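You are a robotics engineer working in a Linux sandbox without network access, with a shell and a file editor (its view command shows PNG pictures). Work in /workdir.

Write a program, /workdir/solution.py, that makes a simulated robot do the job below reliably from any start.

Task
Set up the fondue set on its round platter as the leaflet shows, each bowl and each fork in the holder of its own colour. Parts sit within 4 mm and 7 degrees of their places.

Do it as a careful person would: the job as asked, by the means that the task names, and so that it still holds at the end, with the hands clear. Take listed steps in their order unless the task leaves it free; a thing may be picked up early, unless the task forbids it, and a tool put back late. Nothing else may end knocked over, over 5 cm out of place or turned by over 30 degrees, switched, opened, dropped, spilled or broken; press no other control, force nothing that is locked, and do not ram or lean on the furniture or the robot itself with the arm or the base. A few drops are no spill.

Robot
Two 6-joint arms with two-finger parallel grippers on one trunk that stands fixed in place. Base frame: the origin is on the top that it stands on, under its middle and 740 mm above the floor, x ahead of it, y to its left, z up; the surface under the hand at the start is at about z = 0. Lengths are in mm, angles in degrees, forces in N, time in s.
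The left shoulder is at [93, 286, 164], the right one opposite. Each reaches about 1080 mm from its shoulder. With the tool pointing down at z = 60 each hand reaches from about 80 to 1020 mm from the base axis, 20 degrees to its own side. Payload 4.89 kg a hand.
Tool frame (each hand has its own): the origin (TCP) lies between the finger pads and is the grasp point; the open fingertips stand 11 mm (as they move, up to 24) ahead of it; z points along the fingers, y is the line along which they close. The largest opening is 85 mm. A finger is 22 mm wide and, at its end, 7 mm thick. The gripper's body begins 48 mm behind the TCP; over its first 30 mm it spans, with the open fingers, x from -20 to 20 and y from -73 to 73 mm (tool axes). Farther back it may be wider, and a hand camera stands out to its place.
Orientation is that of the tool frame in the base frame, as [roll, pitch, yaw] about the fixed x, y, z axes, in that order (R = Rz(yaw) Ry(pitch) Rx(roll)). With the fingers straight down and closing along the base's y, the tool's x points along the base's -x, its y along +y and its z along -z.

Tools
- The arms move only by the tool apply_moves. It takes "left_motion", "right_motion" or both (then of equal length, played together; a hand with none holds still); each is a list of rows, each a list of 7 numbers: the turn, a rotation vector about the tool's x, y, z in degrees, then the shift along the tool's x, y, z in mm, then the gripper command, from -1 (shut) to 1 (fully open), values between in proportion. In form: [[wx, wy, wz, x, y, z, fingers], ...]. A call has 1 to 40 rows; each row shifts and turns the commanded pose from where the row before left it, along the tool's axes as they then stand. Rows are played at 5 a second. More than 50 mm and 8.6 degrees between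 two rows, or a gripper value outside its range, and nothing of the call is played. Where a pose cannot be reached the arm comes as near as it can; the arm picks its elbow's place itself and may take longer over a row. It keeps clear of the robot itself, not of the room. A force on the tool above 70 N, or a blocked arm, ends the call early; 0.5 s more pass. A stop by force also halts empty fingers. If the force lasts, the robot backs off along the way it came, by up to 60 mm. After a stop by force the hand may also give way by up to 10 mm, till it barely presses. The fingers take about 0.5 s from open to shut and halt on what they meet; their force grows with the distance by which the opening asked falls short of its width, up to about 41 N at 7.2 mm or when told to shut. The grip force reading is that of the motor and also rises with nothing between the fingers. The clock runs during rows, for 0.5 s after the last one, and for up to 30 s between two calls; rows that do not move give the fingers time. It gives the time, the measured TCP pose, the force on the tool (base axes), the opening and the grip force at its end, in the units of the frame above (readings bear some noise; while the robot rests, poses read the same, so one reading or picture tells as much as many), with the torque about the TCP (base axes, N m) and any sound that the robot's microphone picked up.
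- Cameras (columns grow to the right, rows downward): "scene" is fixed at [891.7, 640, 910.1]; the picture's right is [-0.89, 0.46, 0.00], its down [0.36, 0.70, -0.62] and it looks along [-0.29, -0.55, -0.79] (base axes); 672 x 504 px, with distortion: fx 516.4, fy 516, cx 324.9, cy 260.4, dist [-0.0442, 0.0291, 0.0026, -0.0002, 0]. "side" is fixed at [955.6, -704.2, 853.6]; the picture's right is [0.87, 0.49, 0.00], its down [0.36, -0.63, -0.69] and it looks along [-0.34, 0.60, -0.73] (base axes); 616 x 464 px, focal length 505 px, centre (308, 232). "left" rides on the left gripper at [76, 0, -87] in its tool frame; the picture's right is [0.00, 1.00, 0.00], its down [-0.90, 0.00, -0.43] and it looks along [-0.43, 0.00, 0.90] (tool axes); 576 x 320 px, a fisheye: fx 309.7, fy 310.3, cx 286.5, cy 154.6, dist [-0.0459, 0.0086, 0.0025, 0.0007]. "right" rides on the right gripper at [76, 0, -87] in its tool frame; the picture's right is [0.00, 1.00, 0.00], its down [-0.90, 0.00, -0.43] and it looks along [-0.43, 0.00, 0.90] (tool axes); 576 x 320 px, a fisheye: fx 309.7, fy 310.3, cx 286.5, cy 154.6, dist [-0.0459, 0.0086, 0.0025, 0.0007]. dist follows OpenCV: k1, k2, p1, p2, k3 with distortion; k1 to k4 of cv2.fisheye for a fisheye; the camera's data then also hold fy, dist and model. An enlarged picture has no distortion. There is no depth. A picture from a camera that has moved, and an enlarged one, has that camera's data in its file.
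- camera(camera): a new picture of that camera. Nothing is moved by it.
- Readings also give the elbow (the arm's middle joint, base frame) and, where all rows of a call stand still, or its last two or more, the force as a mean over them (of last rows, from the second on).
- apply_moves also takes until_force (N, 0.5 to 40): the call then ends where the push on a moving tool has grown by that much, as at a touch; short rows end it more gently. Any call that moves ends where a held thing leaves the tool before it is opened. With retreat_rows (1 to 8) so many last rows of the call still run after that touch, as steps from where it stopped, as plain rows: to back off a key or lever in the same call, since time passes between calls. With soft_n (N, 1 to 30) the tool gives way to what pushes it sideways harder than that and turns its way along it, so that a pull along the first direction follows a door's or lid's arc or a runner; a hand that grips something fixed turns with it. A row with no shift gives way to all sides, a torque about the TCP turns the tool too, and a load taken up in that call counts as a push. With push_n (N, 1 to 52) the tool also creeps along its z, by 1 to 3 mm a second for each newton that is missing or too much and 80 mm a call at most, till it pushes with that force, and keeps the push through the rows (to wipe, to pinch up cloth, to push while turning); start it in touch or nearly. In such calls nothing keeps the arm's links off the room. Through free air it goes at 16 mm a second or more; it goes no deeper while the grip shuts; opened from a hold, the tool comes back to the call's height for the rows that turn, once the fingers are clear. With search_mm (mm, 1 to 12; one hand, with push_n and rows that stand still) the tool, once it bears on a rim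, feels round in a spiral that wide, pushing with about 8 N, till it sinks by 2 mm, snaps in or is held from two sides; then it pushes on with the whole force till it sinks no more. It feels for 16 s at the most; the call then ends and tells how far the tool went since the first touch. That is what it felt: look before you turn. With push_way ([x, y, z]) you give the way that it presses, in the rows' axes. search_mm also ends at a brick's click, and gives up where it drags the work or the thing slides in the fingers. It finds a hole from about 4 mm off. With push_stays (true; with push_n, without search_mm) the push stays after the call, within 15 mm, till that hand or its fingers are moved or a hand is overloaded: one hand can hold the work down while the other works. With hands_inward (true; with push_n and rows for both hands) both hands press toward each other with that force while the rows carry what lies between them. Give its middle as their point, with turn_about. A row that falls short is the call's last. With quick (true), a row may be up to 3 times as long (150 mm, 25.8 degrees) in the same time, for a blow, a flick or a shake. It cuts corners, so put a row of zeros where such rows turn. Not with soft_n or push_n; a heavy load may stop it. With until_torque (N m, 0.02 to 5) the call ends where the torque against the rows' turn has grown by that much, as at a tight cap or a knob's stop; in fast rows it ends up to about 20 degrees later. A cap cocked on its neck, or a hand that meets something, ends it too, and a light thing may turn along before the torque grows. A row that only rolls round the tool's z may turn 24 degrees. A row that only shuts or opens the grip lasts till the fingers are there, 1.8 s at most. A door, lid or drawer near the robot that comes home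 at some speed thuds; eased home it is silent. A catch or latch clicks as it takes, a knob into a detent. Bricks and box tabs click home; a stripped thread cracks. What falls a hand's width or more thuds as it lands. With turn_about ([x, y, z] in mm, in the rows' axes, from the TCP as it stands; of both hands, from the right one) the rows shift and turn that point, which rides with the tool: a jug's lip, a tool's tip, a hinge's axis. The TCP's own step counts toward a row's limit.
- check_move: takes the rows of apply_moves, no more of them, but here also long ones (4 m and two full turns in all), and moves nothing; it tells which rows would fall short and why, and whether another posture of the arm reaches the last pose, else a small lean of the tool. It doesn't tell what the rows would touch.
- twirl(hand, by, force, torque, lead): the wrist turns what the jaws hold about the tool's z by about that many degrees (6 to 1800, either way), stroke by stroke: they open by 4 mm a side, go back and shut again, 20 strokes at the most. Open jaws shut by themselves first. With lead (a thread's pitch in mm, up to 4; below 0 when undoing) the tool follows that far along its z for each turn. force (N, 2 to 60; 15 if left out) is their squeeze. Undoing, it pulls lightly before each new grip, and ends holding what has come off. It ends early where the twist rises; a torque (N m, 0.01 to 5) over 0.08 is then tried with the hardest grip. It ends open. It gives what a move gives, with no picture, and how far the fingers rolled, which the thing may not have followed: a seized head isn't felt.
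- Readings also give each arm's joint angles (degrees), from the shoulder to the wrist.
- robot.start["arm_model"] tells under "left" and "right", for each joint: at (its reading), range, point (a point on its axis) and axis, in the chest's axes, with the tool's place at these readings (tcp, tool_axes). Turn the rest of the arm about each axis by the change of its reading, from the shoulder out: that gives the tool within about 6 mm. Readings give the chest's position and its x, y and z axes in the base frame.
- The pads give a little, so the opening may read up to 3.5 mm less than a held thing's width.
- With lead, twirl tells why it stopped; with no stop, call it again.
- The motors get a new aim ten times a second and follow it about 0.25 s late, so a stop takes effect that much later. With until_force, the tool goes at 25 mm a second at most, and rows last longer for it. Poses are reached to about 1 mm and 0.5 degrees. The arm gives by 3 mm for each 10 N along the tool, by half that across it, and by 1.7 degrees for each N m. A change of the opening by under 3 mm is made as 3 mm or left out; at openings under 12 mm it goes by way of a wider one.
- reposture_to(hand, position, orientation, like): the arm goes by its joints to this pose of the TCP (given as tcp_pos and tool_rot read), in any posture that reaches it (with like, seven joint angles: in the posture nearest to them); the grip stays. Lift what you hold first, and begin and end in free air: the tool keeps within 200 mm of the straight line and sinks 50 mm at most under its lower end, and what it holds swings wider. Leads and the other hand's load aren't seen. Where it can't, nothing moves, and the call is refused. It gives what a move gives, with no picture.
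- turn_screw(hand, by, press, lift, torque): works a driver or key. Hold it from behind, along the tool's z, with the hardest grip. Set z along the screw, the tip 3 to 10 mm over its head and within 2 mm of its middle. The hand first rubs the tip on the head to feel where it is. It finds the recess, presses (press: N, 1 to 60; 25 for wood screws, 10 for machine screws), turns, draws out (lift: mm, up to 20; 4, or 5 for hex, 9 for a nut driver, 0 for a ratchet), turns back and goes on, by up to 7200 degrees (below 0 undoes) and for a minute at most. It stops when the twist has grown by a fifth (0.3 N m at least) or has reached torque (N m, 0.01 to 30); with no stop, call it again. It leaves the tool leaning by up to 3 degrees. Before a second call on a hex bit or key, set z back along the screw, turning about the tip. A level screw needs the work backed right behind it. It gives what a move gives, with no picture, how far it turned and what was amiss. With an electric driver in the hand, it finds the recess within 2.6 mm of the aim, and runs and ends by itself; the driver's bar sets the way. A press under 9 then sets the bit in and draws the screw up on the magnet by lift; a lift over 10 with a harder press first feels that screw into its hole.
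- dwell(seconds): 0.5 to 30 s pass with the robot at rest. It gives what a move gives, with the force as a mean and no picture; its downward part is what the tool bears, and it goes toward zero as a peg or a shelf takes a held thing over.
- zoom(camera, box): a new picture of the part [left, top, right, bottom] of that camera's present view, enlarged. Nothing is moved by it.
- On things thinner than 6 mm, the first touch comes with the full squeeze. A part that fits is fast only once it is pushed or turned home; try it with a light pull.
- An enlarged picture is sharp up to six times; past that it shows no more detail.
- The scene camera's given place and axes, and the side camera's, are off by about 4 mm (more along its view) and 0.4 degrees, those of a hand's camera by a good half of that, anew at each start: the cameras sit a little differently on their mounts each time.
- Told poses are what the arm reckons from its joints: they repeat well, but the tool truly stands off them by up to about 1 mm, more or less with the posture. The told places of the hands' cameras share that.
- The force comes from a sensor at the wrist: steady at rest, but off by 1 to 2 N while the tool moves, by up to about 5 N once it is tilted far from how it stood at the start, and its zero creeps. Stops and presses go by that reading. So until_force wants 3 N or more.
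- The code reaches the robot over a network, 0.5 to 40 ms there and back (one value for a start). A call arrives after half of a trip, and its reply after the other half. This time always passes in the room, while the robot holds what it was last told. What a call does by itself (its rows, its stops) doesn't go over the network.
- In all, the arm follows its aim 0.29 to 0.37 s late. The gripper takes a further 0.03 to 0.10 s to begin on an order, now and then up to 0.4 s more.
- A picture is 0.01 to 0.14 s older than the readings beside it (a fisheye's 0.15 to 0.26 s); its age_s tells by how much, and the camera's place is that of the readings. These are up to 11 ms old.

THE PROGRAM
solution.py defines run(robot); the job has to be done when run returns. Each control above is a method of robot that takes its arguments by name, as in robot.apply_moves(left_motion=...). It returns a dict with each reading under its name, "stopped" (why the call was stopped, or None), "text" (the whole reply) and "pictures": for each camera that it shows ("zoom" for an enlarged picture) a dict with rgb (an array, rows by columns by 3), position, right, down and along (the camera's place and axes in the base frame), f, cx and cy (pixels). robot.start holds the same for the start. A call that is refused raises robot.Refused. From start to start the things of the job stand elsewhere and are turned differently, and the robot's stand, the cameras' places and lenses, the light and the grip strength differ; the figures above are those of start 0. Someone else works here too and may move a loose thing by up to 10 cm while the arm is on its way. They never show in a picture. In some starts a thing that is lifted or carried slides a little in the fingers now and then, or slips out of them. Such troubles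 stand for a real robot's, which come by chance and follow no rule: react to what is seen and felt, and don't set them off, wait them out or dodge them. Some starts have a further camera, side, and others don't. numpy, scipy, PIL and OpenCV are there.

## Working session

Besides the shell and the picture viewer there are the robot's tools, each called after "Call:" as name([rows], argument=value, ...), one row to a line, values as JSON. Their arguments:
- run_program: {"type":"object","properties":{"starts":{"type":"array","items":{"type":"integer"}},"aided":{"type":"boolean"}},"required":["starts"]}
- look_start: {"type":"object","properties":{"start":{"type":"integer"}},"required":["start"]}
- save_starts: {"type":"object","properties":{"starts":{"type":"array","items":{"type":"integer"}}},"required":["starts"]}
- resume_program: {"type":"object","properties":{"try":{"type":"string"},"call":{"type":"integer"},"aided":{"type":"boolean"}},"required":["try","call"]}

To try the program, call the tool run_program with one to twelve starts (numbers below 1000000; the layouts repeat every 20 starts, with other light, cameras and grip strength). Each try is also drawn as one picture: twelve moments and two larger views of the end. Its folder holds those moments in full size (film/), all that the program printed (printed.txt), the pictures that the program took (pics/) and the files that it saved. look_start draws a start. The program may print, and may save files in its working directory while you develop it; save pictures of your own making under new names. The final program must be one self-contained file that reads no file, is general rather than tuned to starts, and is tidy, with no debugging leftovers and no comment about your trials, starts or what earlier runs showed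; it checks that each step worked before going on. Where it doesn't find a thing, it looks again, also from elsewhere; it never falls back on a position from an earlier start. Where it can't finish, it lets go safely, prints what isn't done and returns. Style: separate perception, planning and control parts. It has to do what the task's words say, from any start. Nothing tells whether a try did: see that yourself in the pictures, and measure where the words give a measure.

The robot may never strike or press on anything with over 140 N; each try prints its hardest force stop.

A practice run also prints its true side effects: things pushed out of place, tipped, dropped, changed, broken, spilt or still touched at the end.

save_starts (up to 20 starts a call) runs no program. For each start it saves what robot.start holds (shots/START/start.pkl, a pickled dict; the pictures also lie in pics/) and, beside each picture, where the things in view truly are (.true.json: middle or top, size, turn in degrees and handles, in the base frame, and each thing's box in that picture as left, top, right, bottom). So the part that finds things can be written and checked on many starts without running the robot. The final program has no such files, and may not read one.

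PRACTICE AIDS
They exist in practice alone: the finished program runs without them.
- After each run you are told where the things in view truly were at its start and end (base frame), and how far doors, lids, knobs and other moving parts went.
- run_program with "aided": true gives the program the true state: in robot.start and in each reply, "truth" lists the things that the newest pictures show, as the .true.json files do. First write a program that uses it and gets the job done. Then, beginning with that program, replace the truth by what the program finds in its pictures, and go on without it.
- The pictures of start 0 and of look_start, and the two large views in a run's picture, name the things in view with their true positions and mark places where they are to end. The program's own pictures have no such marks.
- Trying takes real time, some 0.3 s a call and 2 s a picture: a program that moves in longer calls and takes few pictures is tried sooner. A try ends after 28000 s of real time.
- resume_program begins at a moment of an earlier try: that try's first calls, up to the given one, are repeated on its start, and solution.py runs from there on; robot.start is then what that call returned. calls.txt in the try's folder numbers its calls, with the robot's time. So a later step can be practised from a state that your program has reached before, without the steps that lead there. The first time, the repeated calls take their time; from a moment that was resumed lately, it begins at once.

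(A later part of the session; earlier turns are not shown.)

View /workdir/v/a.png

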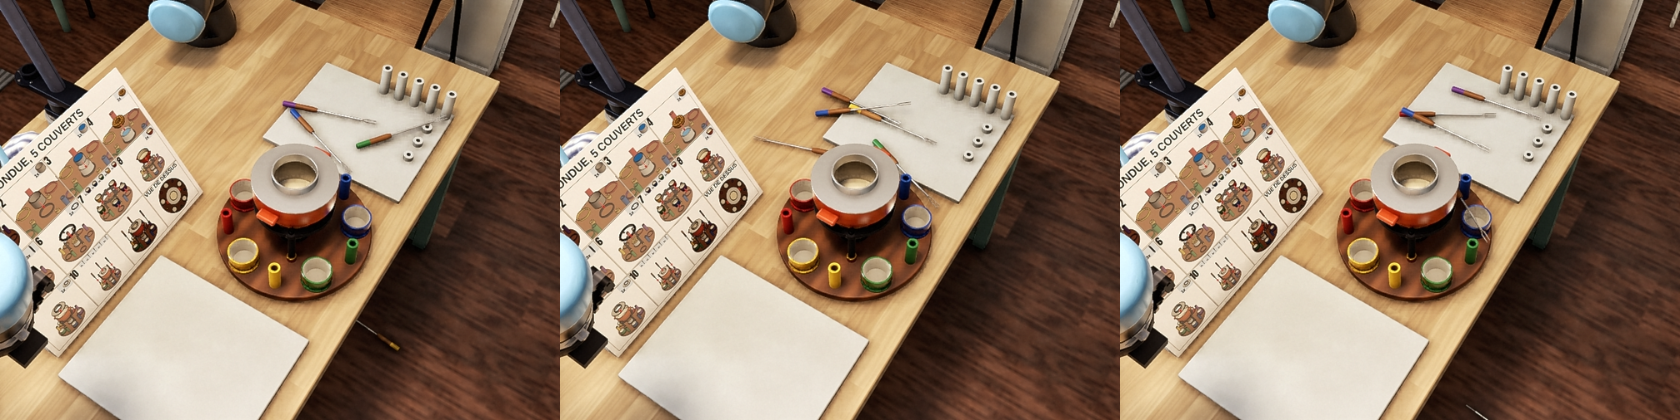

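```bash
cd /workdir && ls && ls dev && ls runs | tail -30 && wc -l src/*.py && cat build.py
```

```text
build.py
dev
mont.py
pics
runs
shots
solution.py
src
start0
tr.py
v
c1.py
c2.py
c3.py
c4.py
cal.pkl
cal0.pkl
cal9.pkl
cal_021_start12.pkl
cal_022_start1.pkl
cal_022_start11.pkl
cal_022_start12.pkl
cal_022_start2.pkl
cal_022_start4.pkl
cal_022_start5.pkl
cal_023_start1.pkl
cal_025_start10.pkl
cal_025_start13.pkl
cal_025_start14.pkl
cal_025_start15.pkl
cal_025_start6.pkl
cal_025_start8.pkl
cal_029_start14.pkl
cal_033_start209.pkl
cal_034_start14.pkl
cal_035_start14.pkl
cal_037_start1.pkl
cal_037_start12.pkl
cal_037_start17.pkl
cal_037_start3.pkl
cal_037_start5.pkl
cal_037_start8.pkl
cal_038_start17.pkl
cal_039_start8.pkl
cal_049_start14.pkl
cal_049_start4.pkl
cal_left.pkl
cal_right.pkl
calls.py
core.py
drop.sh
dump_all.py
dump_forks.py
dump_held.py
dump_lying.py
dump_sweeps.py
e1.py
e2.py
e3.py
e4.py
e5.py
ed.py
ends.py
endstate.py
fd.sh
forks.py
held_022_start1.pkl
held_022_start2.pkl
held_022_start4.pkl
hl.py
j1.py
j11.py
j2.py
j3.py
j4.py
j5.py
j6.py
j7.py
j8.py
j9.py
leafv.pkl
lint.py
m1.py
m2.py
m3.py
m4.py
m5.py
m6.py
mlog.py
pics.py
res.py
rodsim.py
routes.py
rp.py
src_v1
src_v2
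src_v3
src_v4
src_v5
src_v6
src_v7
src_v8
sw
sweeptest.py
t.sh
truth.py
wrap.py
xlib.py
034_start14
035_start14
036_start209
037_start1
037_start12
037_start17
037_start3
037_start5
037_start8
038_start17
039_start8
040_start3
041_start17
042_start5
043_start302
043_start304
043_start306
043_start308
043_start310
043_start312
044_start302
045_start302
046_start302
047_start302
048_start302
049_start14
049_start4
050_start14
051_start14
052_start14
    97 src/1_geometry.py
   291 src/2_shapes.py
   573 src/3_perception.py
   366 src/4_planning.py
   138 src/5_scene.py
   115 src/6_control.py
   506 src/7_job.py
  2086 total
# build.py [final] [extra.py [NAME=VALUE...]]: joins src/*.py into solution.py; without "final" keeps trace() lines and adds the recorder
import sys,glob,re
files=sorted(glob.glob('/workdir/src/[1-7]*.py'))+[a for a in sys.argv[1:] if a.endswith('.py')]
s='\n\n\n'.join(open(f).read().strip('\n') for f in files)+'\n'+''.join('\n'+a+'\n' for a in sys.argv[1:] if '=' in a)
if 'final' in sys.argv: s=''.join(l for l in s.splitlines(True) if not re.match(r'\s*trace\(',l))
else: s+=open('/workdir/dev/wrap.py').read()
open('/workdir/solution.py','w').write(s); compile(s,'solution.py','exec'); print(len(s.splitlines()),'lines')
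```

```bash
cd /workdir && cp -r src dev/src_v9 && cat src/4_planning.py
```

```text
# =============================================================================
# Planning: room for the arm, grips and ways
# =============================================================================

WIDE, NARROW = 16.0, 8.0        # how much wider than a part the fingers open: where there is room, and else
HOVER = 18.0                    # how high over its holder a part is looked at
CRUISE = 80.0                   # the height of loose things, which may have been moved into the way
WITHDRAWAL = 70.0               # how far a hand draws back from a rod that it has handed over
TOUCHING = 1000.0               # the cost of a pose in which the hand would touch something


def camera_at(x, y, z, yaw=0.0, pitch=CAMERA_PITCH):
    """The tool pose that puts the hand's camera at this place; by default it looks straight down."""
    return shift(x, y, z) @ turn(z=yaw) @ DOWN @ turn(y=pitch) @ frame(-CAMERA_PLACE)


def surroundings(kind, pose, margin):
    """Points that enclose a part, to aim a picture at."""
    reach = kind.radius * (1.25 if kind.period else 1) + margin
    return carry(pose, np.vstack([revolve(reach, z, reach / 2) for z in (0, kind.height)]))


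def box_points(low, high, spacing):
    return np.stack(np.meshgrid(*(segment(a, b, spacing) for a, b in zip(low, high))), -1).reshape(-1, 3)


@lru_cache(maxsize=None)
def hand_points(opening):
    """Points on the front faces and the long edges of the hand."""
    points = []
    for low, high in hand_boxes(min(opening, WIDEST)):
        grid = box_points(low, high, 4 if high[2] > -45 else 8)
        points.append(grid[(grid[:, 2] == high[2]) | ((grid == low) | (grid == high))[:, :2].all(1)])
    return np.concatenate(points)


def hand_bulk(tool, opening):
    """Points that fill the hand and the wrist behind it, for the other hand to keep off."""
    boxes = [*hand_boxes(opening), ((-48, -48, -290), (48, 48, -150))]
    return carry(tool, np.concatenate([box_points(low, high, 4) for low, high in boxes]))


class Limb:
    """The links of one arm: where they stand for a pose of the tool, and what it can reach."""
    UPPER, FORE, FOLDED, SHOULDER_HEIGHT, THICKNESS = 425.0, 392.0, 210.0, 164.0, 38.0
    BALL = np.concatenate([revolve(48 * np.sin(a), -48 * np.cos(a), 18) for a in np.linspace(0, 1.6, 5)])

    def __init__(self, base):
        self.base = np.array(base, float)
        self.side = np.sign(self.base[1])
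        self.obstacle = np.zeros((0, 3))    # points that the upper arm has to keep off

    def bearing(self, pose):
        """The direction in which the arm reaches out to this pose."""
        x, y = pose[:2, 3] - self.base
        return np.degrees(np.arctan2(y, x))

    def wrist_turn(self, pose):
        """The tool's heading against the arm's; the wrist cannot pass through a half turn."""
        return wrap(heading(pose) - self.bearing(pose))

    def way(self, start, goal, stride, swing):
        """Poses along the straight line to the goal, turning the way that the wrist allows."""
        first, last = (self.bearing(pose) + self.wrist_turn(pose) for pose in (start, goal))
        lean = turn(z=-first) @ frame(axes=start[:3, :3])
        change = rotation_vector(inv(lean) @ turn(z=-last) @ goal)
        offset = goal[:3, 3] - start[:3, 3]
        count = max(1, int(np.ceil(max(norm(offset) / stride, (abs(last - first) + norm(change)) / swing))))
        return [frame(start[:3, 3] + t * offset) @ turn(z=first + t * (last - first)) @ lean @ turn(*t * change)
                for t in np.arange(1, count + 1) / count]

    def _wrist(self, tool):
        """The wrist's two joints behind the tool, and the axes of the plane in which the arm bends."""
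        centre = carry(tool, (0, 0, -242))
        x, y = centre[:2] - self.base
        angle = np.arctan2(y, x) + self.side * np.arcsin(133 / max(np.hypot(x, y), 134))
        ahead, across = np.array([np.cos(angle), np.sin(angle), 0]), np.array([-np.sin(angle), np.cos(angle), 0])
        outward = np.cross(tool[:3, 2], across)
        return centre, centre - 100 * outward / max(norm(outward), 1e-6), ahead, self.side * across

    def spare(self, tool):
        """The room left before the arm is stretched out or folded up, or its upper part meets the obstacle."""
        _, joint, ahead, outside = self._wrist(tool)
        shoulder = np.append(self.base, self.SHOULDER_HEIGHT) - 138 * outside
        out, up = (joint - shoulder) @ ahead, joint[2] - shoulder[2]
        span = np.hypot(out, up)
        bend = (self.UPPER ** 2 + span ** 2 - self.FORE ** 2) / (2 * self.UPPER * span)
        rise = np.arctan2(up, out) + np.arccos(np.clip(bend, -1, 1))
        gaps = norm(np.cross(self.obstacle - shoulder, np.cos(rise) * ahead + [0, 0, np.sin(rise)]), axis=1)
        return min(self.UPPER + self.FORE - 9 - span, span - self.FOLDED, gaps.min(initial=np.inf) - self.THICKNESS)

    def strain(self, tool):
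        """A cost for coming near the arm's limits; infinite beyond them."""
        spare, twist = self.spare(tool), self.wrist_turn(tool)
        if spare < 0 or abs(twist) > 148:
            return np.inf
        return (max(0.0, 20 - spare) / 2.5) ** 2 + (twist / 120) ** 2

    def points(self, tool, opening):
        """Points on the underside of the hand and the wrist."""
        centre, joint, _, outside = self._wrist(tool)
        spine = np.vstack([segment(centre, joint, 30), segment(joint - 20 * outside, joint + 150 * outside, 30)])
        return np.vstack([carry(tool, hand_points(round(opening))), (spine[:, None] + self.BALL).reshape(-1, 3)])


class Terrain:
    """The height of everything on the table, grown by several margins."""
    CELL, LOW, SIZE = 2.0, np.array([0.0, -900.0]), np.array([550, 900])
    PENALTIES = {1: TOUCHING, 4: 30.0, 8: 8.0, 14: 2.0}
    TRAVEL = 22

    def __init__(self, points, mats):
        self.floor = np.full(self.SIZE, 0.5, np.float32)
        for corners in mats:
            cv2.fillConvexPoly(self.floor, np.int32(np.column_stack(self._cells(corners)[::-1])), MAT_TOP - 2)
        heights = np.full(self.SIZE, -100, np.float32)
        np.maximum.at(heights, self._cells(points), points[:, 2])
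        self.levels = {}
        for margin in (*self.PENALTIES, self.TRAVEL):
            size = 2 * int(margin / self.CELL) + 1
            disc = cv2.getStructuringElement(cv2.MORPH_ELLIPSE, (size, size))
            self.levels[margin] = cv2.dilate(heights, disc) + margin

    def _cells(self, points):
        return tuple(np.clip((points[:, :2] - self.LOW) / self.CELL, 0, self.SIZE - 1).astype(int).T)

    def crowding(self, points):
        """A cost for coming near things, or for touching the table or a mat."""
        cells = self._cells(points)
        counts = [(self.levels[margin][cells] > points[:, 2]).sum() for margin in self.PENALTIES]
        return (sum(penalty * (1 + count / 100) for penalty, count in zip(self.PENALTIES.values(), counts) if count)
                + TOUCHING * (points[:, 2] < self.floor[cells]).any())

    def lift(self, points, margin=TRAVEL, lowest=MAT_TOP):
        """How much higher the points have to be to pass over everything."""
        floor = np.maximum(self.levels[margin][self._cells(points)], lowest + margin)
        return float((floor - points[:, 2]).max(initial=0))

    def bears(self, points):
        """Whether a thing with these points rests on something, as nearly as views from afar can tell."""
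        return points[:, 2].min() > -14 and self.lift(points - (0, 0, 12), 8) > 0


def tipped(platter, held, tool, share):
    """The tool's pose with a long rod tipped toward the free table beside the platter, where it is best to fall."""
    rod = tool @ held
    x, y = (rod - platter)[:2, 3]
    way = np.array([-130 - x, 270 * np.tanh(y / 30) - y])
    axis = np.append(0.28 * way / (norm(way) + 30), 1)
    return nudged(tool, [0, 0, 0, *share * np.degrees(np.cross(rod[:3, 2], axis))], rod[:3, 3])[0]


def route(terrain, limb, start, goal, opening, load, tip=None):
    """Poses that lead up from the start, round or over what is in the way, and down to the goal.

    They keep low and back from the table's front edge, so that a thing that slips has not far to fall.
    tip, if given, leans the poses between the two ends.
    """
    def passing(pose):
        margin = 8 if apart(pose, start) < 60 else Terrain.TRAVEL
        if tip:
            pose = tip(pose, min(apart(pose, start), apart(pose, goal), 60) / 60)
        lifts = terrain.lift(limb.points(pose, opening), lowest=CRUISE), terrain.lift(carry(pose, load), margin, CRUISE)
        return pose, max(lifts)

    def profile(corners):
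        line = [start] + [pose for a, b in zip(corners, corners[1:]) for pose in limb.way(a, b, 20, 7)]
        poses, lifts = zip(*map(passing, line))
        need = np.pad([pose[2, 3] for pose in poses] + np.array(lifts), 1, "edge")
        need = np.max([need[:-2], need[1:-1], need[2:]], axis=0)
        poses = [shift(z=z - pose[2, 3]) @ pose for z, pose in zip(need, poses)]
        short = max(0.0, min(limb.spare(start), limb.spare(goal), 16) - 1 - min(map(limb.spare, poses)))
        outward = sum(max(0.0, pose[0, 3] - 640) for pose in poses)
        return 20 * len(poses) + 3 * need.max() + 0.2 * outward + 200 * short, short, poses

    ways = [profile([start, goal])]
    if ways[0][1] or max(pose[2, 3] for pose in ways[0][2]) > max(start[2, 3], goal[2, 3]) + 90:
        line = limb.way(start, goal, 20, 7)
        along = np.arctan2(*(goal - start)[1::-1, 3])
        for share, aside in product((0.3, 0.55, 0.8), (-200, -130, -70, 70, 130, 200)):
            via = shift(-aside * np.sin(along), aside * np.cos(along)) @ line[int(share * len(line))]
            ways.append(profile([start, via, goal]))
    poses = min(ways, key=lambda way: way[0])[2]
    return [poses[0], *poses, poses[-1], goal]


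def viewpoints(terrain, limb, pose, kind, hover, opening):
    """Two tool poses from which to look at a part: one off to the side, then the one over its grip."""
    def clear(tool):
        return shift(z=terrain.lift(limb.points(tool, opening), 14)) @ tool

    hover, top = clear(hover), carry(pose, (0, 0, kind.height))
    drop = carry(hover, CAMERA_PLACE)[2] - top[2] + 40
    middle = carry(inv(hover), top)[1]
    sides = [clear(shift(-back, 0, 40) @ hover @ shift(-15, middle + side * 0.45 * drop))
             for back, side in product((0, 30, 60), (-1, 1))]
    return min(sides, key=lambda tool: tool[2, 3] + 0.3 * apart(tool, hover)
               + 0.1 * norm(tool[:2, 3] - limb.base) + 3 * limb.strain(tool)), hover


def grips(kind):
    """The tool poses, in the part's frame, by which it can be held, with a cost for each."""
    reach = finger_reach(kind.width)
    if kind.wall:
        return [(polar(kind.wall, spot, kind.tips + reach) @ turn(z=side) @ DOWN, 0.0)
                for spot, side in product(kind.spots, (90, 270))]
    bite = min(8.0, (kind.height - kind.tips) / 2)
    return [(turn(z=spot) @ shift(z=kind.tips + bite + abs(lean) / 20) @ DOWN @ turn(y=lean) @ shift(z=bite - reach),
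             (lean / 7) ** 2) for spot, lean in product(kind.spots, range(-40, 41, 10))]


def cross_grip(kind):
    """The grip from above on a lying rod, with its foot on the camera's side, by which it can be handed over."""
    return shift(kind.radius - 2.2 - finger_reach(kind.width), 0, kind.waists[0]) @ turn(y=90)


def is_workable(tool):
    """Whether the hand can lean so close to the table; it can do so less to the side of its camera."""
    return tool[2, 2] < 0 and -0.72 < tool[2, 0] < 0.85 and abs(tool[2, 1]) < 0.27


def restings(kind, held):
    """How the hand can lay a fallen part down, most upright first: its slant and pose, and the tool's pose.

    A round part that is let go at the second of these slants settles upright by itself.
    """
    ways = []
    for slant, side in product((90,) if kind.stand else (0, 30, 80, 98, 140, 180), (0, 180)):
        lying = turn(y=slant) @ shift(z=-kind.waists[0])
        lying = shift(z=-carry(lying, kind.hull)[:, 2].min()) @ lying
        ways.append((slant, lying, lying @ turn(z=side - heading(inv(held))) @ inv(held)))
    return [way for way in ways if is_workable(way[2])]


def loose_grips(kind, pose):
    """Grips at any lean across a fallen part, the fingertips above what it lies on; dearer if they right it less."""
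    reach, floor = finger_reach(kind.width), carry(pose, kind.hull)[:, 2].min()
    corners = [(x, y * (kind.width / 2 + 7.5), reach) for x, y in product((-11, 11), (-1, 1))]
    options = []
    for spot, lean, waist in product(kind.spots, range(-180, 180, 10), kind.waists):
        aim = turn(z=spot) @ shift(z=waist) @ DOWN @ turn(y=lean)
        if is_workable(pose @ aim) and (ways := restings(kind, inv(aim))):
            lean_of = tilt(pose @ aim @ DOWN)
            bites = [(aim @ shift(aside, 0, bite - reach), ways[0][0] + (lean_of / 12) ** 2 + 2 * abs(aside) - bite)
                     for aside, bite in ((0, 8), (0, 4), (-6, 4), (6, 4), (-9, 3), (9, 3))]
            options += [bite for bite in bites if carry(pose @ bite[0], corners)[:, 2].min() > floor + 1][:1]
    return options


def squeezed(held, grip):
    """Where a part comes to lie in the tool frame when the pads close on it and square it up."""
    roll = np.degrees(np.arcsin(held[1, 2]))
    axis = np.cross(held[:3, 2], (0, 1, 0))
    squared = nudged(held, [0, 0, 0, *(-roll * axis / norm(axis))], np.zeros(3))[0]
    return shift(y=-(squared @ grip)[1, 3]) @ squared


def posture_cost(terrain, limb, tool, opening, rise):
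    strain = max(limb.strain(tool), limb.strain(shift(z=rise) @ tool))
    if np.isinf(strain):
        return strain
    points = limb.points(tool, opening)
    body = points[carry(inv(tool), points)[:, 2] < -45]
    return strain + terrain.crowding(points) + TOUCHING * (body[:, 2].min() < MAT_TOP + 3)


def choose_spin(terrain, limb, kind, seat, held):
    """The turn about its axis in which a held part is best set down, and its cost."""
    spins = np.arange(0, 360, kind.period or 15)
    costs = [posture_cost(terrain, limb, seat @ turn(z=spin) @ inv(held), kind.width + NARROW, kind.depth + HOVER)
             for spin in spins]
    return spins[np.argmin(costs)], min(costs)


def open_places(terrain, limb, mats):
    """The few places well inside the mats and within easy reach that have most room round them."""
    funnel = np.vstack([revolve(r, 0.6 * r, 12) for r in range(20, 200, 20)])
    flats = [shift(*point) for mat in mats for point in board_points((2 * mat + mat.mean(0)) / 3, 20)]
    near = [flat for flat in flats if 300 < norm(flat[:2, 3] - limb.base) < 560]
    near.sort(key=lambda flat: terrain.lift(carry(flat, funnel), 8, 0))
    return near[:18:3]


def choose_rest(terrain, limb, kind, places, held):
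    """Where and how a fallen part is best laid down at one of these places: its pose, the tool's, and the cost."""
    best, ways = (None, None, np.inf), restings(kind, held)
    for (slant, lying, tool), place, yaw in product(ways, places, range(0, 360, 20)):
        at, cost = place @ turn(z=yaw), slant - ways[0][0]
        if cost < best[2]:
            cost += posture_cost(terrain, limb, at @ tool, kind.width + NARROW, 80)
        if cost < best[2]:
            hull = carry(shift(z=2) @ at @ lying, kind.hull)
            cost += terrain.crowding(hull) + max(0.0, hull[:, 0].max() - 690)
            best = min(best, (at @ lying, at @ tool, cost), key=lambda option: option[2])
    return best


def choose_grip(terrain, limb, opening, pose, options, planned, onward):
    """Of these grips, the one that leaves the hand most room, with the cost of what follows it."""
    picks = [(cost + 600 * (pose @ grip)[2, 1] ** 2 - 5 * np.array_equal(grip, planned)
              + posture_cost(terrain, limb, pose @ grip, opening, 80), index, grip)
             for index, (grip, cost) in enumerate(options)]
    best_cost, best = np.inf, None
    for cost, _, grip in sorted(picks)[:60]:
        if cost < min(best_cost, TOUCHING):
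            cost += onward(inv(grip))
        if cost < best_cost:
            best_cost, best = cost, grip
    return best, best_cost


def choose_shove(terrain, limb, kind, pose):
    """The shut hand's poses before and after it pushes a lying rod by one end, to where it can be gripped."""
    options = []
    for rod, aside, length in product(kind.poses_alike(pose), (-35, -15, 0, 15, 35), (26, 40, 60)):
        bearing = np.degrees(np.arctan2(*-rod[1::-1, 2]))
        way = polar(length, bearing + aside)[:3, 3]
        moved = shift(*polar(length - 8, bearing + aside / 2)[:2, 3]) @ pose
        hull = carry(shift(z=3) @ moved, kind.hull)
        room = min(posture_cost(terrain, limb, end @ cross_grip(kind), kind.width + NARROW, 80)
                   for end in kind.poses_alike(moved))
        outcome = 0.2 * min(room + terrain.crowding(hull), 2 * TOUCHING) + 10 * max(0.0, hull[:, 0].max() - 720)
        for yaw, bite, offset in product(range(0, 360, 90), (3, -0.6), (-7, 0, 7)):
            tips = shift(*carry(rod, (0, 0, kind.height + (10 if yaw % 180 else 13)))) @ turn(z=bearing)
            start = tips @ shift(0, offset, finger_reach(0) - bite) @ turn(z=yaw) @ DOWN
            cost = max(posture_cost(terrain, limb, shift(*share * way) @ start, 0, 80) for share in (0, 0.5, 1))
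            if cost < TOUCHING:
                cost += outcome - 10 * bite + abs(offset - aside / 5) - abs(aside)
                options.append((cost, len(options), start, shift(*way) @ start))
    return min(options)[2:] if options else None


def meeting_pose(terrain, giver, taker, held, load):
    """The pose in which one hand, pointing level, holds a rod upright for the other to take from above."""
    options = []
    for x, y in product((520, 570, 620), (60, 130, 200, 270)):
        place = shift(x, y * giver.side, 230)
        tool = place @ turn(z=giver.bearing(place)) @ DOWN @ turn(y=-90)
        points = [giver.points(tool @ shift(z=-back), WIDEST) for back in (0, WITHDRAWAL)]
        tool = shift(z=terrain.lift(np.vstack([*points, carry(tool @ held, load)]))) @ tool
        above = shift(*tool[:2, 3], tool[2, 3] + 200) @ DOWN
        strain = giver.strain(tool) + giver.strain(tool @ shift(z=-WITHDRAWAL))
        options.append((strain - min(taker.spare(above), 60) - 0.1 * x, len(options), tool))
    return min(options)[2]


def way_out(terrain, limb, kind, tool, held):
    """The tool's pose, drawn along a lying rod until its foot is out from under things, if the hand has room."""
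    pose = tool @ held
    axis = carry(pose, segment((0, 0, 0), (0, 0, kind.height), 3))
    ways = takewhile(lambda way: terrain.crowding(limb.points(way @ tool, kind.width + NARROW)) < TOUCHING,
                     (shift(*length * pose[:2, 2]) for length in range(10, 130, 10)))
    return min([shift(), *ways], key=lambda way: terrain.lift(carry(way, axis), 4) + 0.3 * norm(way[:2, 3])) @ tool


def way_up(limb, tool, height):
    """The pose over this one at travelling height, drawn toward the shoulder as far as the arm needs."""
    inward = (limb.base - tool[:2, 3]) / norm(limb.base - tool[:2, 3])
    poses = [shift(*back * inward, max(0, height - tool[2, 3])) @ tool for back in range(0, 200, 10)]
    return max(poses, key=lambda pose: min(limb.spare(pose), 15))


def offsets(kind):
    """Sideways offsets at which to try a hole: first none, then on a widening spiral."""
    return [polar(kind.play * np.sqrt(k), 137.5 * k)[:2, 3] for k in range(5 if kind.firm else 18)]
```

```bash
cd /workdir && cat src/7_job.py
```

```text
# =============================================================================
# The job
# =============================================================================

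class Job:
    """Finds the parts, fits them one by one in the leaflet's order, and checks each step."""
    SWEEP = ((520, 410, 20), (400, 410, 25), (400, 150, 25), (520, 150, 20), (630, 150, 12), (630, 410, 12))
    SWEEP_SHIFTS = ((0, 0), (-30, 50), (-15, -45))
    TRIES = 9

    def __init__(self, robot):
        self.arms = [Arm(robot, side) for side in ("left", "right")]
        self.scene = Scene()
        self.sweep_shifts = cycle(self.SWEEP_SHIFTS)

    # ---- getting about

    def other(self, arm):
        return self.arms[arm is self.arms[0]]

    def rise(self, arm):
        arm.move(way_up(arm.limb, arm.pose, 330), rest=0)

    def park(self, arm):
        if not arm.parked:
            self.rise(arm)
            arm.move(camera_at(450, 480 * arm.sign, 470), rest=0)
            arm.parked = True

    def take_turn(self, arm):
        self.park(self.other(arm))
        arm.parked = False

    def travel(self, arm, goal, terrain, part=None, tip=None):
        load = carry(arm.held, part.kind.hull) if part else np.zeros((0, 3))
        arm.move(*route(terrain, arm.limb, arm.pose, goal, max(arm.opening, arm.asked), load, tip))

    # ---- looking round

    def sweep(self):
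        """Views from above of the whole table, as a list for each arm; each sweep looks from other places."""
        views, (ahead, aside) = {}, next(self.sweep_shifts)
        for arm in self.arms:
            self.take_turn(arm)
            self.rise(arm)
            arm.asked, views[arm] = WIDEST, []
            for x, y, pitch in self.SWEEP:
                with suppress(OutOfReach):
                    arm.move(camera_at(x + ahead, (y + aside) * arm.sign, 470, pitch=pitch))
                    views[arm].append(arm.look())
        return views

    def calibrate(self, arm, sweep):
        """Finds where the hand's camera really sits, from views of the platter with the hand turned."""
        self.take_turn(arm)
        arm.white = white_of(sweep)
        x, y = self.scene.platter[:2, 3]
        for height in (260, 280):
            views = []
            for tool in [camera_at(x - 40, y, height + 160, pitch=18)] + [
                    shift(x, y, height) @ turn(z=yaw) @ DOWN @ shift(50, aside)
                    for yaw, aside in ((-90, 0), (0, -90), (0, 90), (90, 0))]:
                arm.move(tool)
                views.append(arm.look())
            solved = hand_eye(views, self.scene.platter)
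            if solved:
                arm.mount, self.scene.platter = solved
                for view in sweep + views:
                    view.mount, view.white = arm.mount, arm.white
                trace("calibrated", arm.side, pt(arm.mount), pt(solved[1]))
                return views
        raise Mishap(f"the {arm.side} camera could not be calibrated")

    def survey(self):
        """The first look round: finds the platter, calibrates the cameras on it, and finds all else."""
        scene, sweeps = self.scene, self.sweep()
        views = sum(sweeps.values(), [])
        scene.platter = find_platter(Overview(views))
        if scene.platter is None:
            raise Mishap("the platter was not found")
        for arm in self.arms:
            close = self.calibrate(arm, sweeps[arm])
        scene.parts = parts_list(holder_colours(close, scene.platter, RING_PLACES, 27.2, 6),
                                 holder_colours(close, scene.platter, TUBE_PLACES, 8.7, 60))
        scene.parts[-5:] = sorted(scene.parts[-5:], key=lambda part: scene.seat_of(part)[1, 3])
        del close
        self.locate(views)

    def take_stock(self):
        """Looks round again and brings the whole scene up to date."""
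        scene, views = self.scene, sum(self.sweep().values(), [])
        found = fit(views, scene.assembly(), scene.platter, (10, 10, 0, 0, 0, 4))
        trace("stock", pt(found.pose), found.score)
        platter = found.pose if found.score > 0.2 else find_platter(Overview(views))
        if platter is None:
            raise Mishap("the platter was not found")
        scene.platter = platter
        self.locate(views)

    def look_round(self):
        """Looks over the table, again and from other places as long as something is not found."""
        for _ in self.SWEEP_SHIFTS:
            try:
                self.take_stock() if self.scene.parts else self.survey()
            except Mishap as mishap:
                print(f"Looking round: {mishap}")
                continue
            if all(part.pose is not None for part in self.scene.parts):
                return

    def locate(self, views):
        """Notes where the mats, the leaflet and the loose parts are, and which fitted parts have left their places."""
        scene, overview = self.scene, Overview(views)
        scene.mats, scene.leaflet = find_mats(views, scene.platter), find_leaflet(views, scene.platter) or scene.leaflet
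        for arm, corners in product(self.arms, scene.leaflet):
            arm.limb.obstacle = board_points(corners, 15)
        loose = [part for part in scene.parts if not part.fitted]
        for part in loose:
            part.pose = None
        for part in sorted(loose, key=lambda part: (part.sort == "cup", -part.kind.radius)):
            found = self.spot(overview, part)
            scene.note_loose(part, found and found.pose)
        for part in reversed(scene.parts):
            if part.fitted and not (part.cover and part.cover.fitted):
                self.recheck(overview, part)

    def recheck(self, overview, part):
        """Takes a fitted part as loose again if it does not show in its place but clearly somewhere else."""
        kind, scene, lean = part.kind, self.scene, 8 * bool(part.kind.lean)
        there = fit(overview.views, kind.model, scene.pose_of(part), (2, 2, 1, lean, lean, 0), scene.solids(part),
                    count=1000)
        trace("  there?", part.name, there.score, len(there.scores))
        if there.score < 0.23:
            found = self.spot(overview, part)
            if found and found.merit > 0.7 and apart(found.pose, scene.pose_of(part)) > 8:
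                scene.note_loose(part, found.pose)
            elif there.scores and there.score < 0.1 and not found:
                scene.note_loose(part, None)

    def spot(self, overview, part):
        """The fit of a loose part, if the overview shows it; unlikely places, and those tried in vain, count less."""
        best, most, terrain = None, 0.0, self.scene.terrain(part)
        for rank, fits in enumerate(self.searches(overview, part)):
            for found in fits:
                misses = sum(apart(found.pose, pose) < 30 for pose in part.missed_at)
                merit = found.merit - 0.1 * misses - 0.015 * rank
                rests = terrain.bears(carry(found.pose, part.kind.hull))
                if merit > most and found.score > 0.2 and found.paint > 0.45 and rests:
                    best, most = found, merit
                    trace("  spot", part.name, rank, pt(found.pose), found.score, found.paint)
            if most > (0.92 if part.upset else 0.75):
                break
        return best

    def searches(self, overview, part):
        """Fits of a loose part, from one search after the other: first where it is most likely."""
        scene, kind, others = self.scene, part.kind, self.scene.solids(part)
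        low, raised = (0.0, MAT_TOP, PLATTER_TOP + 3), np.arange(40.0, 141, 20)

        def vacant(on_platter=None):
            return lambda place: scene.is_vacant(place, part) and on_platter in (None, scene.is_on_platter(place))

        def anywhere(place):
            return scene.is_vacant(place, part, 12)

        yield find_parts(overview, kind, part.paint, vacant(False), low[:2])
        for pose in [scene.seat_of(part)] + [part.left_at] * (part.left_at is not None):
            yield find_near(overview.views, kind, part.paint, pose, others)
        if not kind.bar:
            yield find_parts(overview, kind, part.paint, vacant(True), low[2:], others)
        if kind.waists:
            yield find_fallen(overview, kind, kind.flank or part.paint[0][0], vacant(), others, low)
        if kind.bar:
            yield find_fallen(overview, kind, part.paint[0][0], anywhere, others, (low[2], *raised), 6)
        else:
            for supports in (low[1:], *raised.reshape(-1, 2)):
                yield find_parts(overview, kind, part.paint, anywhere, supports, others)

    # ---- taking a part up

    def plan_grip(self, arm, part, planned=None):
        """The best grip on a loose part, and whether it leaves the hand room; the planned one is preferred."""
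        scene, kind, seen, limb = self.scene, part.kind, part.pose, arm.limb
        source, target = scene.terrain(part), scene.terrain(part, part.holder, other_hand=False)
        if part.has_fallen:
            places, ends = open_places(source, limb, scene.mats), kind.poses_alike(seen) if kind.stand else []
            plans = [(pose, [(cross_grip(kind), 0.0)], lambda held: 0.0) for pose in ends]
            plans.append((seen, loose_grips(kind, seen), lambda held: choose_rest(source, limb, kind, places, held)[2]))
        else:
            plans = [(seen, grips(kind), lambda held: choose_spin(target, limb, kind, scene.seat_of(part), held)[1])]
        choices = [(*choose_grip(source, limb, part.opening, pose, options, planned if pose is seen else None, onward),
                    pose) for pose, options, onward in plans]
        grip, cost, part.pose = min(choices, key=lambda choice: choice[1])
        if grip is None:
            raise Mishap(f"the {arm.side} arm cannot reach it")
        trace("grip", part.name, pt(part.pose @ grip @ DOWN), cost)
        return grip, cost < TOUCHING

    def inspect(self, arm, part, grip):
        """Looks at a loose part from the side and from over its grip, and ends hovering there."""
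        kind, terrain, others = part.kind, self.scene.terrain(), self.scene.solids(part)
        arm.asked, views, hover = part.opening, [], part.raised(kind.clearance) @ grip
        if part.has_fallen:
            hover = upright(hover, hover[2, 3] + kind.radius) @ DOWN
        for tool in viewpoints(terrain, arm.limb, part.pose, kind, hover, arm.asked):
            self.travel(arm, tool, terrain)
            views.append(arm.look(surroundings(kind, part.pose, 12)))
        found = close_fit(views, kind, part.paint, part.pose, others, part.upset)
        trace("inspect", part.name, pt(found.pose), np.array(found.scores) * 100, painted(views, part.paint, found.pose))
        if len(found.scores) < 2 or min(found.scores) < 0.2:
            part.missed_at.append(part.pose)
            raise Mishap("it is not where it was seen")
        self.scene.note_loose(part, found.pose)

    def approach(self, arm, part):
        """Comes to hover over a loose part, looks at it closely, and returns the grip for it.

        Where the look leads to another grip, it looks again from over that one; at a fallen part, only once more.
        """
        grip, _ = self.plan_grip(arm, part)
        for looks in range(1, 5):
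            self.inspect(arm, part, grip)
            planned, seen = grip, part.pose
            grip, has_room = self.plan_grip(arm, part, planned)
            if has_room and (part.pose is seen and np.array_equal(grip, planned) or part.has_fallen and looks > 1):
                return grip
        raise NoRoom("there is no room to take hold of it")

    def grasp(self, arm, part, grip):
        """Goes down round the part, shuts the fingers, and notes its pose in them."""
        kind, tool = part.kind, part.pose @ grip
        if part.has_fallen:
            self.travel(arm, part.raised(kind.clearance) @ grip, self.scene.terrain())
        arm.move(part.raised(kind.clearance - 14) @ grip)
        touched = arm.feel(tool, 6, 5)
        trace("at grip", touched, (inv(tool) @ arm.pose)[:3, 3])
        if touched and norm(arm.pose[:3, 3] - tool[:3, 3]) > 3:
            raise NoRoom("the fingers met something on the way down")
        view = arm.look(surroundings(kind, part.pose, 8))
        found = fit([view], kind.shown(part.pose), part.pose, (3, 3, 2, 1, 1, 2 * bool(kind.period)),
                    self.scene.solids(part), (0, 0, kind.tips), count=1000)
        trace("  confirm", pt(inv(part.pose) @ found.pose), found.score, painted([view], part.paint, found.pose))
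        if found.score < 0.22:
            raise Mishap("it is no longer between the fingers")
        arm.held, arm.origin = squeezed(inv(arm.pose) @ part.pose, grip), part.pose
        arm.set_fingers(kind.width - 12, 4)
        self.check_hold(arm, part)

    def lift(self, arm, part):
        rise = part.kind.stand.height + 20 if part.is_standing_rod else 20
        arm.move(part.raised(rise) @ inv(part.pose) @ arm.pose, stride=10)
        if part.has_fallen and part.kind.stand:
            arm.move(way_out(self.scene.terrain(part), arm.limb, part.kind, arm.pose, arm.held), stride=10)
        trace("lifted", arm.opening)
        self.check_hold(arm, part)

    def check_hold(self, arm, part):
        if not arm.holds(part.kind.width):
            raise Mishap("the fingers do not hold it")

    def shove(self, arm, part):
        """Pushes a lying rod a little way with the fingertips, so that they get room to take it."""
        terrain = self.scene.terrain()
        poses = choose_shove(self.scene.terrain(part), arm.limb, part.kind, part.pose)
        if poses is None:
            raise Mishap("it is wedged in")
        arm.move(shift(z=40) @ arm.pose, stride=15)
        arm.set_fingers(0)
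        self.travel(arm, shift(z=25) @ poses[0], terrain)
        if not arm.feel(poses[0], 4, 3):
            arm.feel(poses[1], 4, 3)
        trace("shoved", pt(poses[0] @ DOWN), poses[1][:3, 3], arm.pose[:3, 3])
        arm.move(shift(z=40) @ arm.pose, stride=15)

    def lay_down(self, arm, part):
        """Lays a fallen part down at a flat place with room round it, turned as far upright as the hand can."""
        terrain = self.scene.terrain(part)
        places = open_places(terrain, arm.limb, self.scene.mats)
        pose, tool, cost = choose_rest(terrain, arm.limb, part.kind, places, arm.held)
        if cost >= TOUCHING:
            raise Mishap("there is no room to lay it down")
        trace("lay down", pt(pose), pt(tool @ DOWN), cost)
        self.travel(arm, shift(z=12) @ tool, terrain, part)
        self.check_hold(arm, part)
        arm.feel(shift(z=-8) @ tool, 4, 1.5)
        trace("    laid", (arm.pose - tool)[:3, 3])
        part.left_at = pose
        self.let_go(arm, part)

    def hand_over(self, giver, part):
        """Holds a rod that was lying upright, lets the other hand take it from above, and returns that arm."""
        scene, taker = self.scene, self.other(giver)
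        terrain = scene.terrain(part)
        self.travel(giver, meeting_pose(terrain, giver.limb, taker.limb, giver.held, part.kind.hull), terrain, part)
        self.check_hold(giver, part)
        part.pose, taker.parked = giver.pose @ giver.held, False
        trace("presented", pt(part.pose), giver.pose[:3, 3])
        with scene.keeping_off(hand_bulk(giver.pose, giver.opening)):
            self.grasp(taker, part, self.approach(taker, part))
        taker.origin, giver.held = part.stood_at, None
        giver.set_fingers(45)
        giver.move(giver.pose @ shift(z=-WITHDRAWAL), stride=15)
        self.travel(giver, camera_at(450, 480 * giver.sign, 470), terrain)
        giver.parked = True
        return taker

    # ---- setting a part down

    def see_held(self, arm, part, goal):
        """Looks at the held part over its goal and updates its pose in the fingers, which it may have slid in.

        A fork is seen end on, so that a slide and a swing look alike; it is reckoned anew only after a touch.
        """
        self.check_hold(arm, part)
        views = [arm.look(np.vstack([surroundings(part.kind, pose, 10) for pose in (arm.pose @ arm.held, goal)])),
                 arm.look()]
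        if not part.kind.lean:
            arm.held = held_pose(views, part.kind, arm.held)
        return views

    def see_platter(self, views, part, pose):
        """Updates the poses of the platter and the part's holder from views that show the part at this pose."""
        scene, hiding = self.scene, placed(part.kind.model, pose)
        found = fit(views, scene.assembly(part), scene.platter, (6, 6, 3, 0, 0, 3), hiding)
        trace("  platter", pt(found.pose), np.array(found.scores) * 100)
        if found.score < 0.2:
            raise Mishap("the platter is not where it was seen")
        scene.platter = found.pose
        if part.holder:
            found = fit(views, part.holder.kind.model, scene.pose_of(part.holder), (2.5, 2.5, 0, 0, 0, 0),
                        scene.solids(part, part.holder) + hiding, count=500)
            trace("  holder", (found.pose - scene.platter)[:2, 3], found.score)
            if found.score > 0.25:
                scene.note_fitted(part.holder, found.pose)

    def lower(self, arm, part, goal, depth):
        """Lowers the held part by touch into a holder of this depth; lifts it again unless it went home."""
        kind, tool = part.kind, goal @ inv(arm.held)

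        def gap():
            return arm.pose[2, 3] - tool[2, 3]

        arm.move(shift(z=depth + kind.slack + 1.5) @ tool, stride=10)
        touched = arm.feel(tool if kind.fall else shift(z=-15) @ tool, 5, 1.5)
        trace("    gap", touched, (arm.pose - tool)[:3, 3])
        if kind.firm and gap() > kind.slack:
            arm.probe(10, 4)
            trace("    probed", (arm.pose - tool)[:3, 3])
        self.check_hold(arm, part)
        stop = gap()
        if stop <= kind.slack and (touched or kind.fall) and (not kind.lean or self.is_in_tube(arm)):
            return True
        slide = max(wrap(stop, depth), -4) if kind.lean and touched else 0.0     # it met the rim or the floor
        arm.move(shift(z=depth + HOVER + slide - gap()) @ arm.pose, stride=10)
        if kind.lean:
            arm.held = swung_fork(arm.look(surroundings(kind, arm.pose @ arm.held, 10)), arm.held @ shift(z=-slide))
        return False

    def is_in_tube(self, arm):
        """Whether the lowered fork meets a wall on both sides; beside its tube it would go down just as far."""
        standing = arm.pose
        arm.move(shift(z=2) @ standing, rest=0)
        left, right = (arm.push(shift(z=2) @ standing @ shift(y=side)) for side in (-5.5, 5.5))
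        arm.move(shift(z=2) @ standing, stride=3)
        trace("    walls", left @ standing[:3, :3], right @ standing[:3, :3], (inv(standing) @ arm.pose)[:3, 3], rotation_vector(inv(standing) @ arm.pose), arm.opening)
        return (left - right) @ standing[:3, 1] > 1.5

    def lean(self, arm, part):
        """Rests a fork against the rim of its holder, on its foot; let go upright, it would topple and skid."""
        foot = frame((arm.pose @ arm.held)[:3, 3]) @ turn(z=heading(arm.pose))
        outward = np.sign(foot[:2, 1] @ (foot - self.scene.platter)[:2, 3])
        leant = foot @ shift(y=outward * (part.kind.play + 0.9)) @ turn(x=-outward * part.kind.lean)
        arm.move(leant @ inv(foot) @ arm.pose, stride=2)
        arm.feel(shift(z=-8) @ arm.pose, 4, 1)

    def seat(self, arm, part):
        """Carries the part to its holder, lowers it until it is home, and lets go."""
        scene, kind = self.scene, part.kind
        spin, _ = choose_spin(scene.terrain(part, part.holder), arm.limb, kind, scene.seat_of(part), arm.held)

        def goal(height=0.0):
            return shift(z=kind.fall + height) @ scene.seat_of(part) @ turn(z=spin)

        trace("seat", pt(goal() @ inv(arm.held) @ DOWN), _)
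        tip = partial(tipped, scene.platter, arm.held) if kind.model is FORK else None
        self.travel(arm, goal(kind.depth + HOVER) @ inv(arm.held), scene.terrain(part), part, tip)
        for offset in offsets(kind):
            views = self.see_held(arm, part, goal())
            self.see_platter(views, part, arm.pose @ arm.held)
            if not kind.period:
                spin = heading(inv(scene.seat_of(part)) @ arm.pose @ arm.held)
            if self.lower(arm, part, shift(*offset) @ goal(), kind.depth):
                if kind.lean:
                    self.lean(arm, part)
                part.left_at = goal(-kind.fall)
                return self.let_go(arm, part)
        raise Mishap("it does not go into its holder")

    def let_go(self, arm, part):
        kind, arm.held = part.kind, None
        arm.set_fingers(max(arm.asked, max(arm.opening, kind.width) + NARROW))
        arm.move(shift(z=kind.clearance + 5) @ arm.pose, stride=15)

    def verify(self, arm, part):
        """Looks whether the part that was let go sits in its place."""
        scene, kind, part.pose = self.scene, part.kind, None
        place = inv(scene.platter) @ part.left_at
        arm.set_fingers(WIDEST)
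        views = [arm.look(), arm.look(surroundings(kind, part.left_at, 28 if kind.lean else 14))]
        self.see_platter(views, part, part.left_at)
        found = seated_fit(views[1], kind, part.paint, scene.platter @ place, scene.solids())
        if found is None:
            raise Mishap("it does not sit in its place")
        scene.note_fitted(part, found.pose)

    def put_back(self, arm, part):
        """Sets a held part down where it was taken from."""
        if arm.origin is None:
            raise Mishap("there is no place to put it back")
        part.pose, kind = arm.origin, part.kind
        goal = part.left_at = part.home()
        rise = kind.stand.height + HOVER if part.is_standing_rod else 20
        self.travel(arm, shift(z=rise) @ goal @ inv(arm.held), self.scene.terrain(part), part)
        for offset in offsets(kind) if part.is_standing_rod else ():
            self.see_held(arm, part, goal)
            if self.lower(arm, part, shift(*offset) @ goal, kind.stand.height):
                return
        arm.feel(shift(z=-15) @ goal @ inv(arm.held), 5, 2)

    def free_hand(self, arm, part):
        """After a mishap: sets down what the hand holds, opens it and draws it back."""
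        arm.rest()
        if arm.held is not None and arm.holds(part.kind.width):
            try:
                self.take_turn(arm)
                self.put_back(arm, part)
            except Mishap:
                if arm.holds(part.kind.width):
                    arm.feel(shift(z=-(arm.pose @ arm.held)[2, 3] - 5) @ arm.pose, 5, 4)
        self.let_go(arm, part)

    # ---- the whole

    def install(self, part):
        """One try at a part: it ends seen in its place, or lying better if it had fallen, or in a mishap."""
        if part.pose is None:
            raise Mishap("it was not found")
        arm = min(self.arms, key=lambda arm: norm(carry(part.pose, (0, 0, part.kind.tips))[:2] - arm.limb.base))
        self.take_turn(arm)
        try:
            grip = self.approach(arm, part)
            if self.scene.is_seated(part, part.pose):
                return self.scene.note_fitted(part, part.pose)
            self.grasp(arm, part, grip)
        except NoRoom:
            if part.has_fallen and part.kind.stand:
                return self.shove(arm, part)
            raise
        self.lift(arm, part)
        if part.has_fallen:
            if not np.array_equal(grip, cross_grip(part.kind)):
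                return self.lay_down(arm, part)
            arm = self.hand_over(arm, part)
        self.seat(arm, part)
        self.verify(arm, part)

    def assemble(self):
        """Fits the parts in the leaflet's order; within one step, one that keeps failing waits for the others.

        After each mishap, and at the end, everything is looked over again.
        """
        tries = Counter()
        while missing := [part for part in self.scene.parts if not part.fitted]:
            part = min((part for part in missing if part.sort == missing[0].sort), key=lambda part: tries[part] // 3)
            tries[part] += 1
            if tries[part] > self.TRIES:
                return
            try:
                self.install(part)
            except Mishap as mishap:
                print(f"{part.name}: {mishap}")
                trace("MISHAP", part.name, mishap)
                part.upset = True
                for arm in sorted(self.arms, key=lambda arm: arm.held is not None):
                    with suppress(Mishap):
                        if not arm.parked:
                            self.free_hand(arm, part)
            if not part.fitted or len(missing) == 1:
                self.look_round()

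    def run(self):
        self.look_round()
        self.assemble()
        for arm in self.arms:
            with suppress(Mishap):
                self.park(arm)
        missing = [part.name for part in self.scene.parts if not part.fitted]
        if missing or not self.scene.parts:
            print("Not done:", ", ".join(missing) or "everything")
        else:
            print("The fondue set is complete.")


def run(robot):
    Job(robot).run()
```

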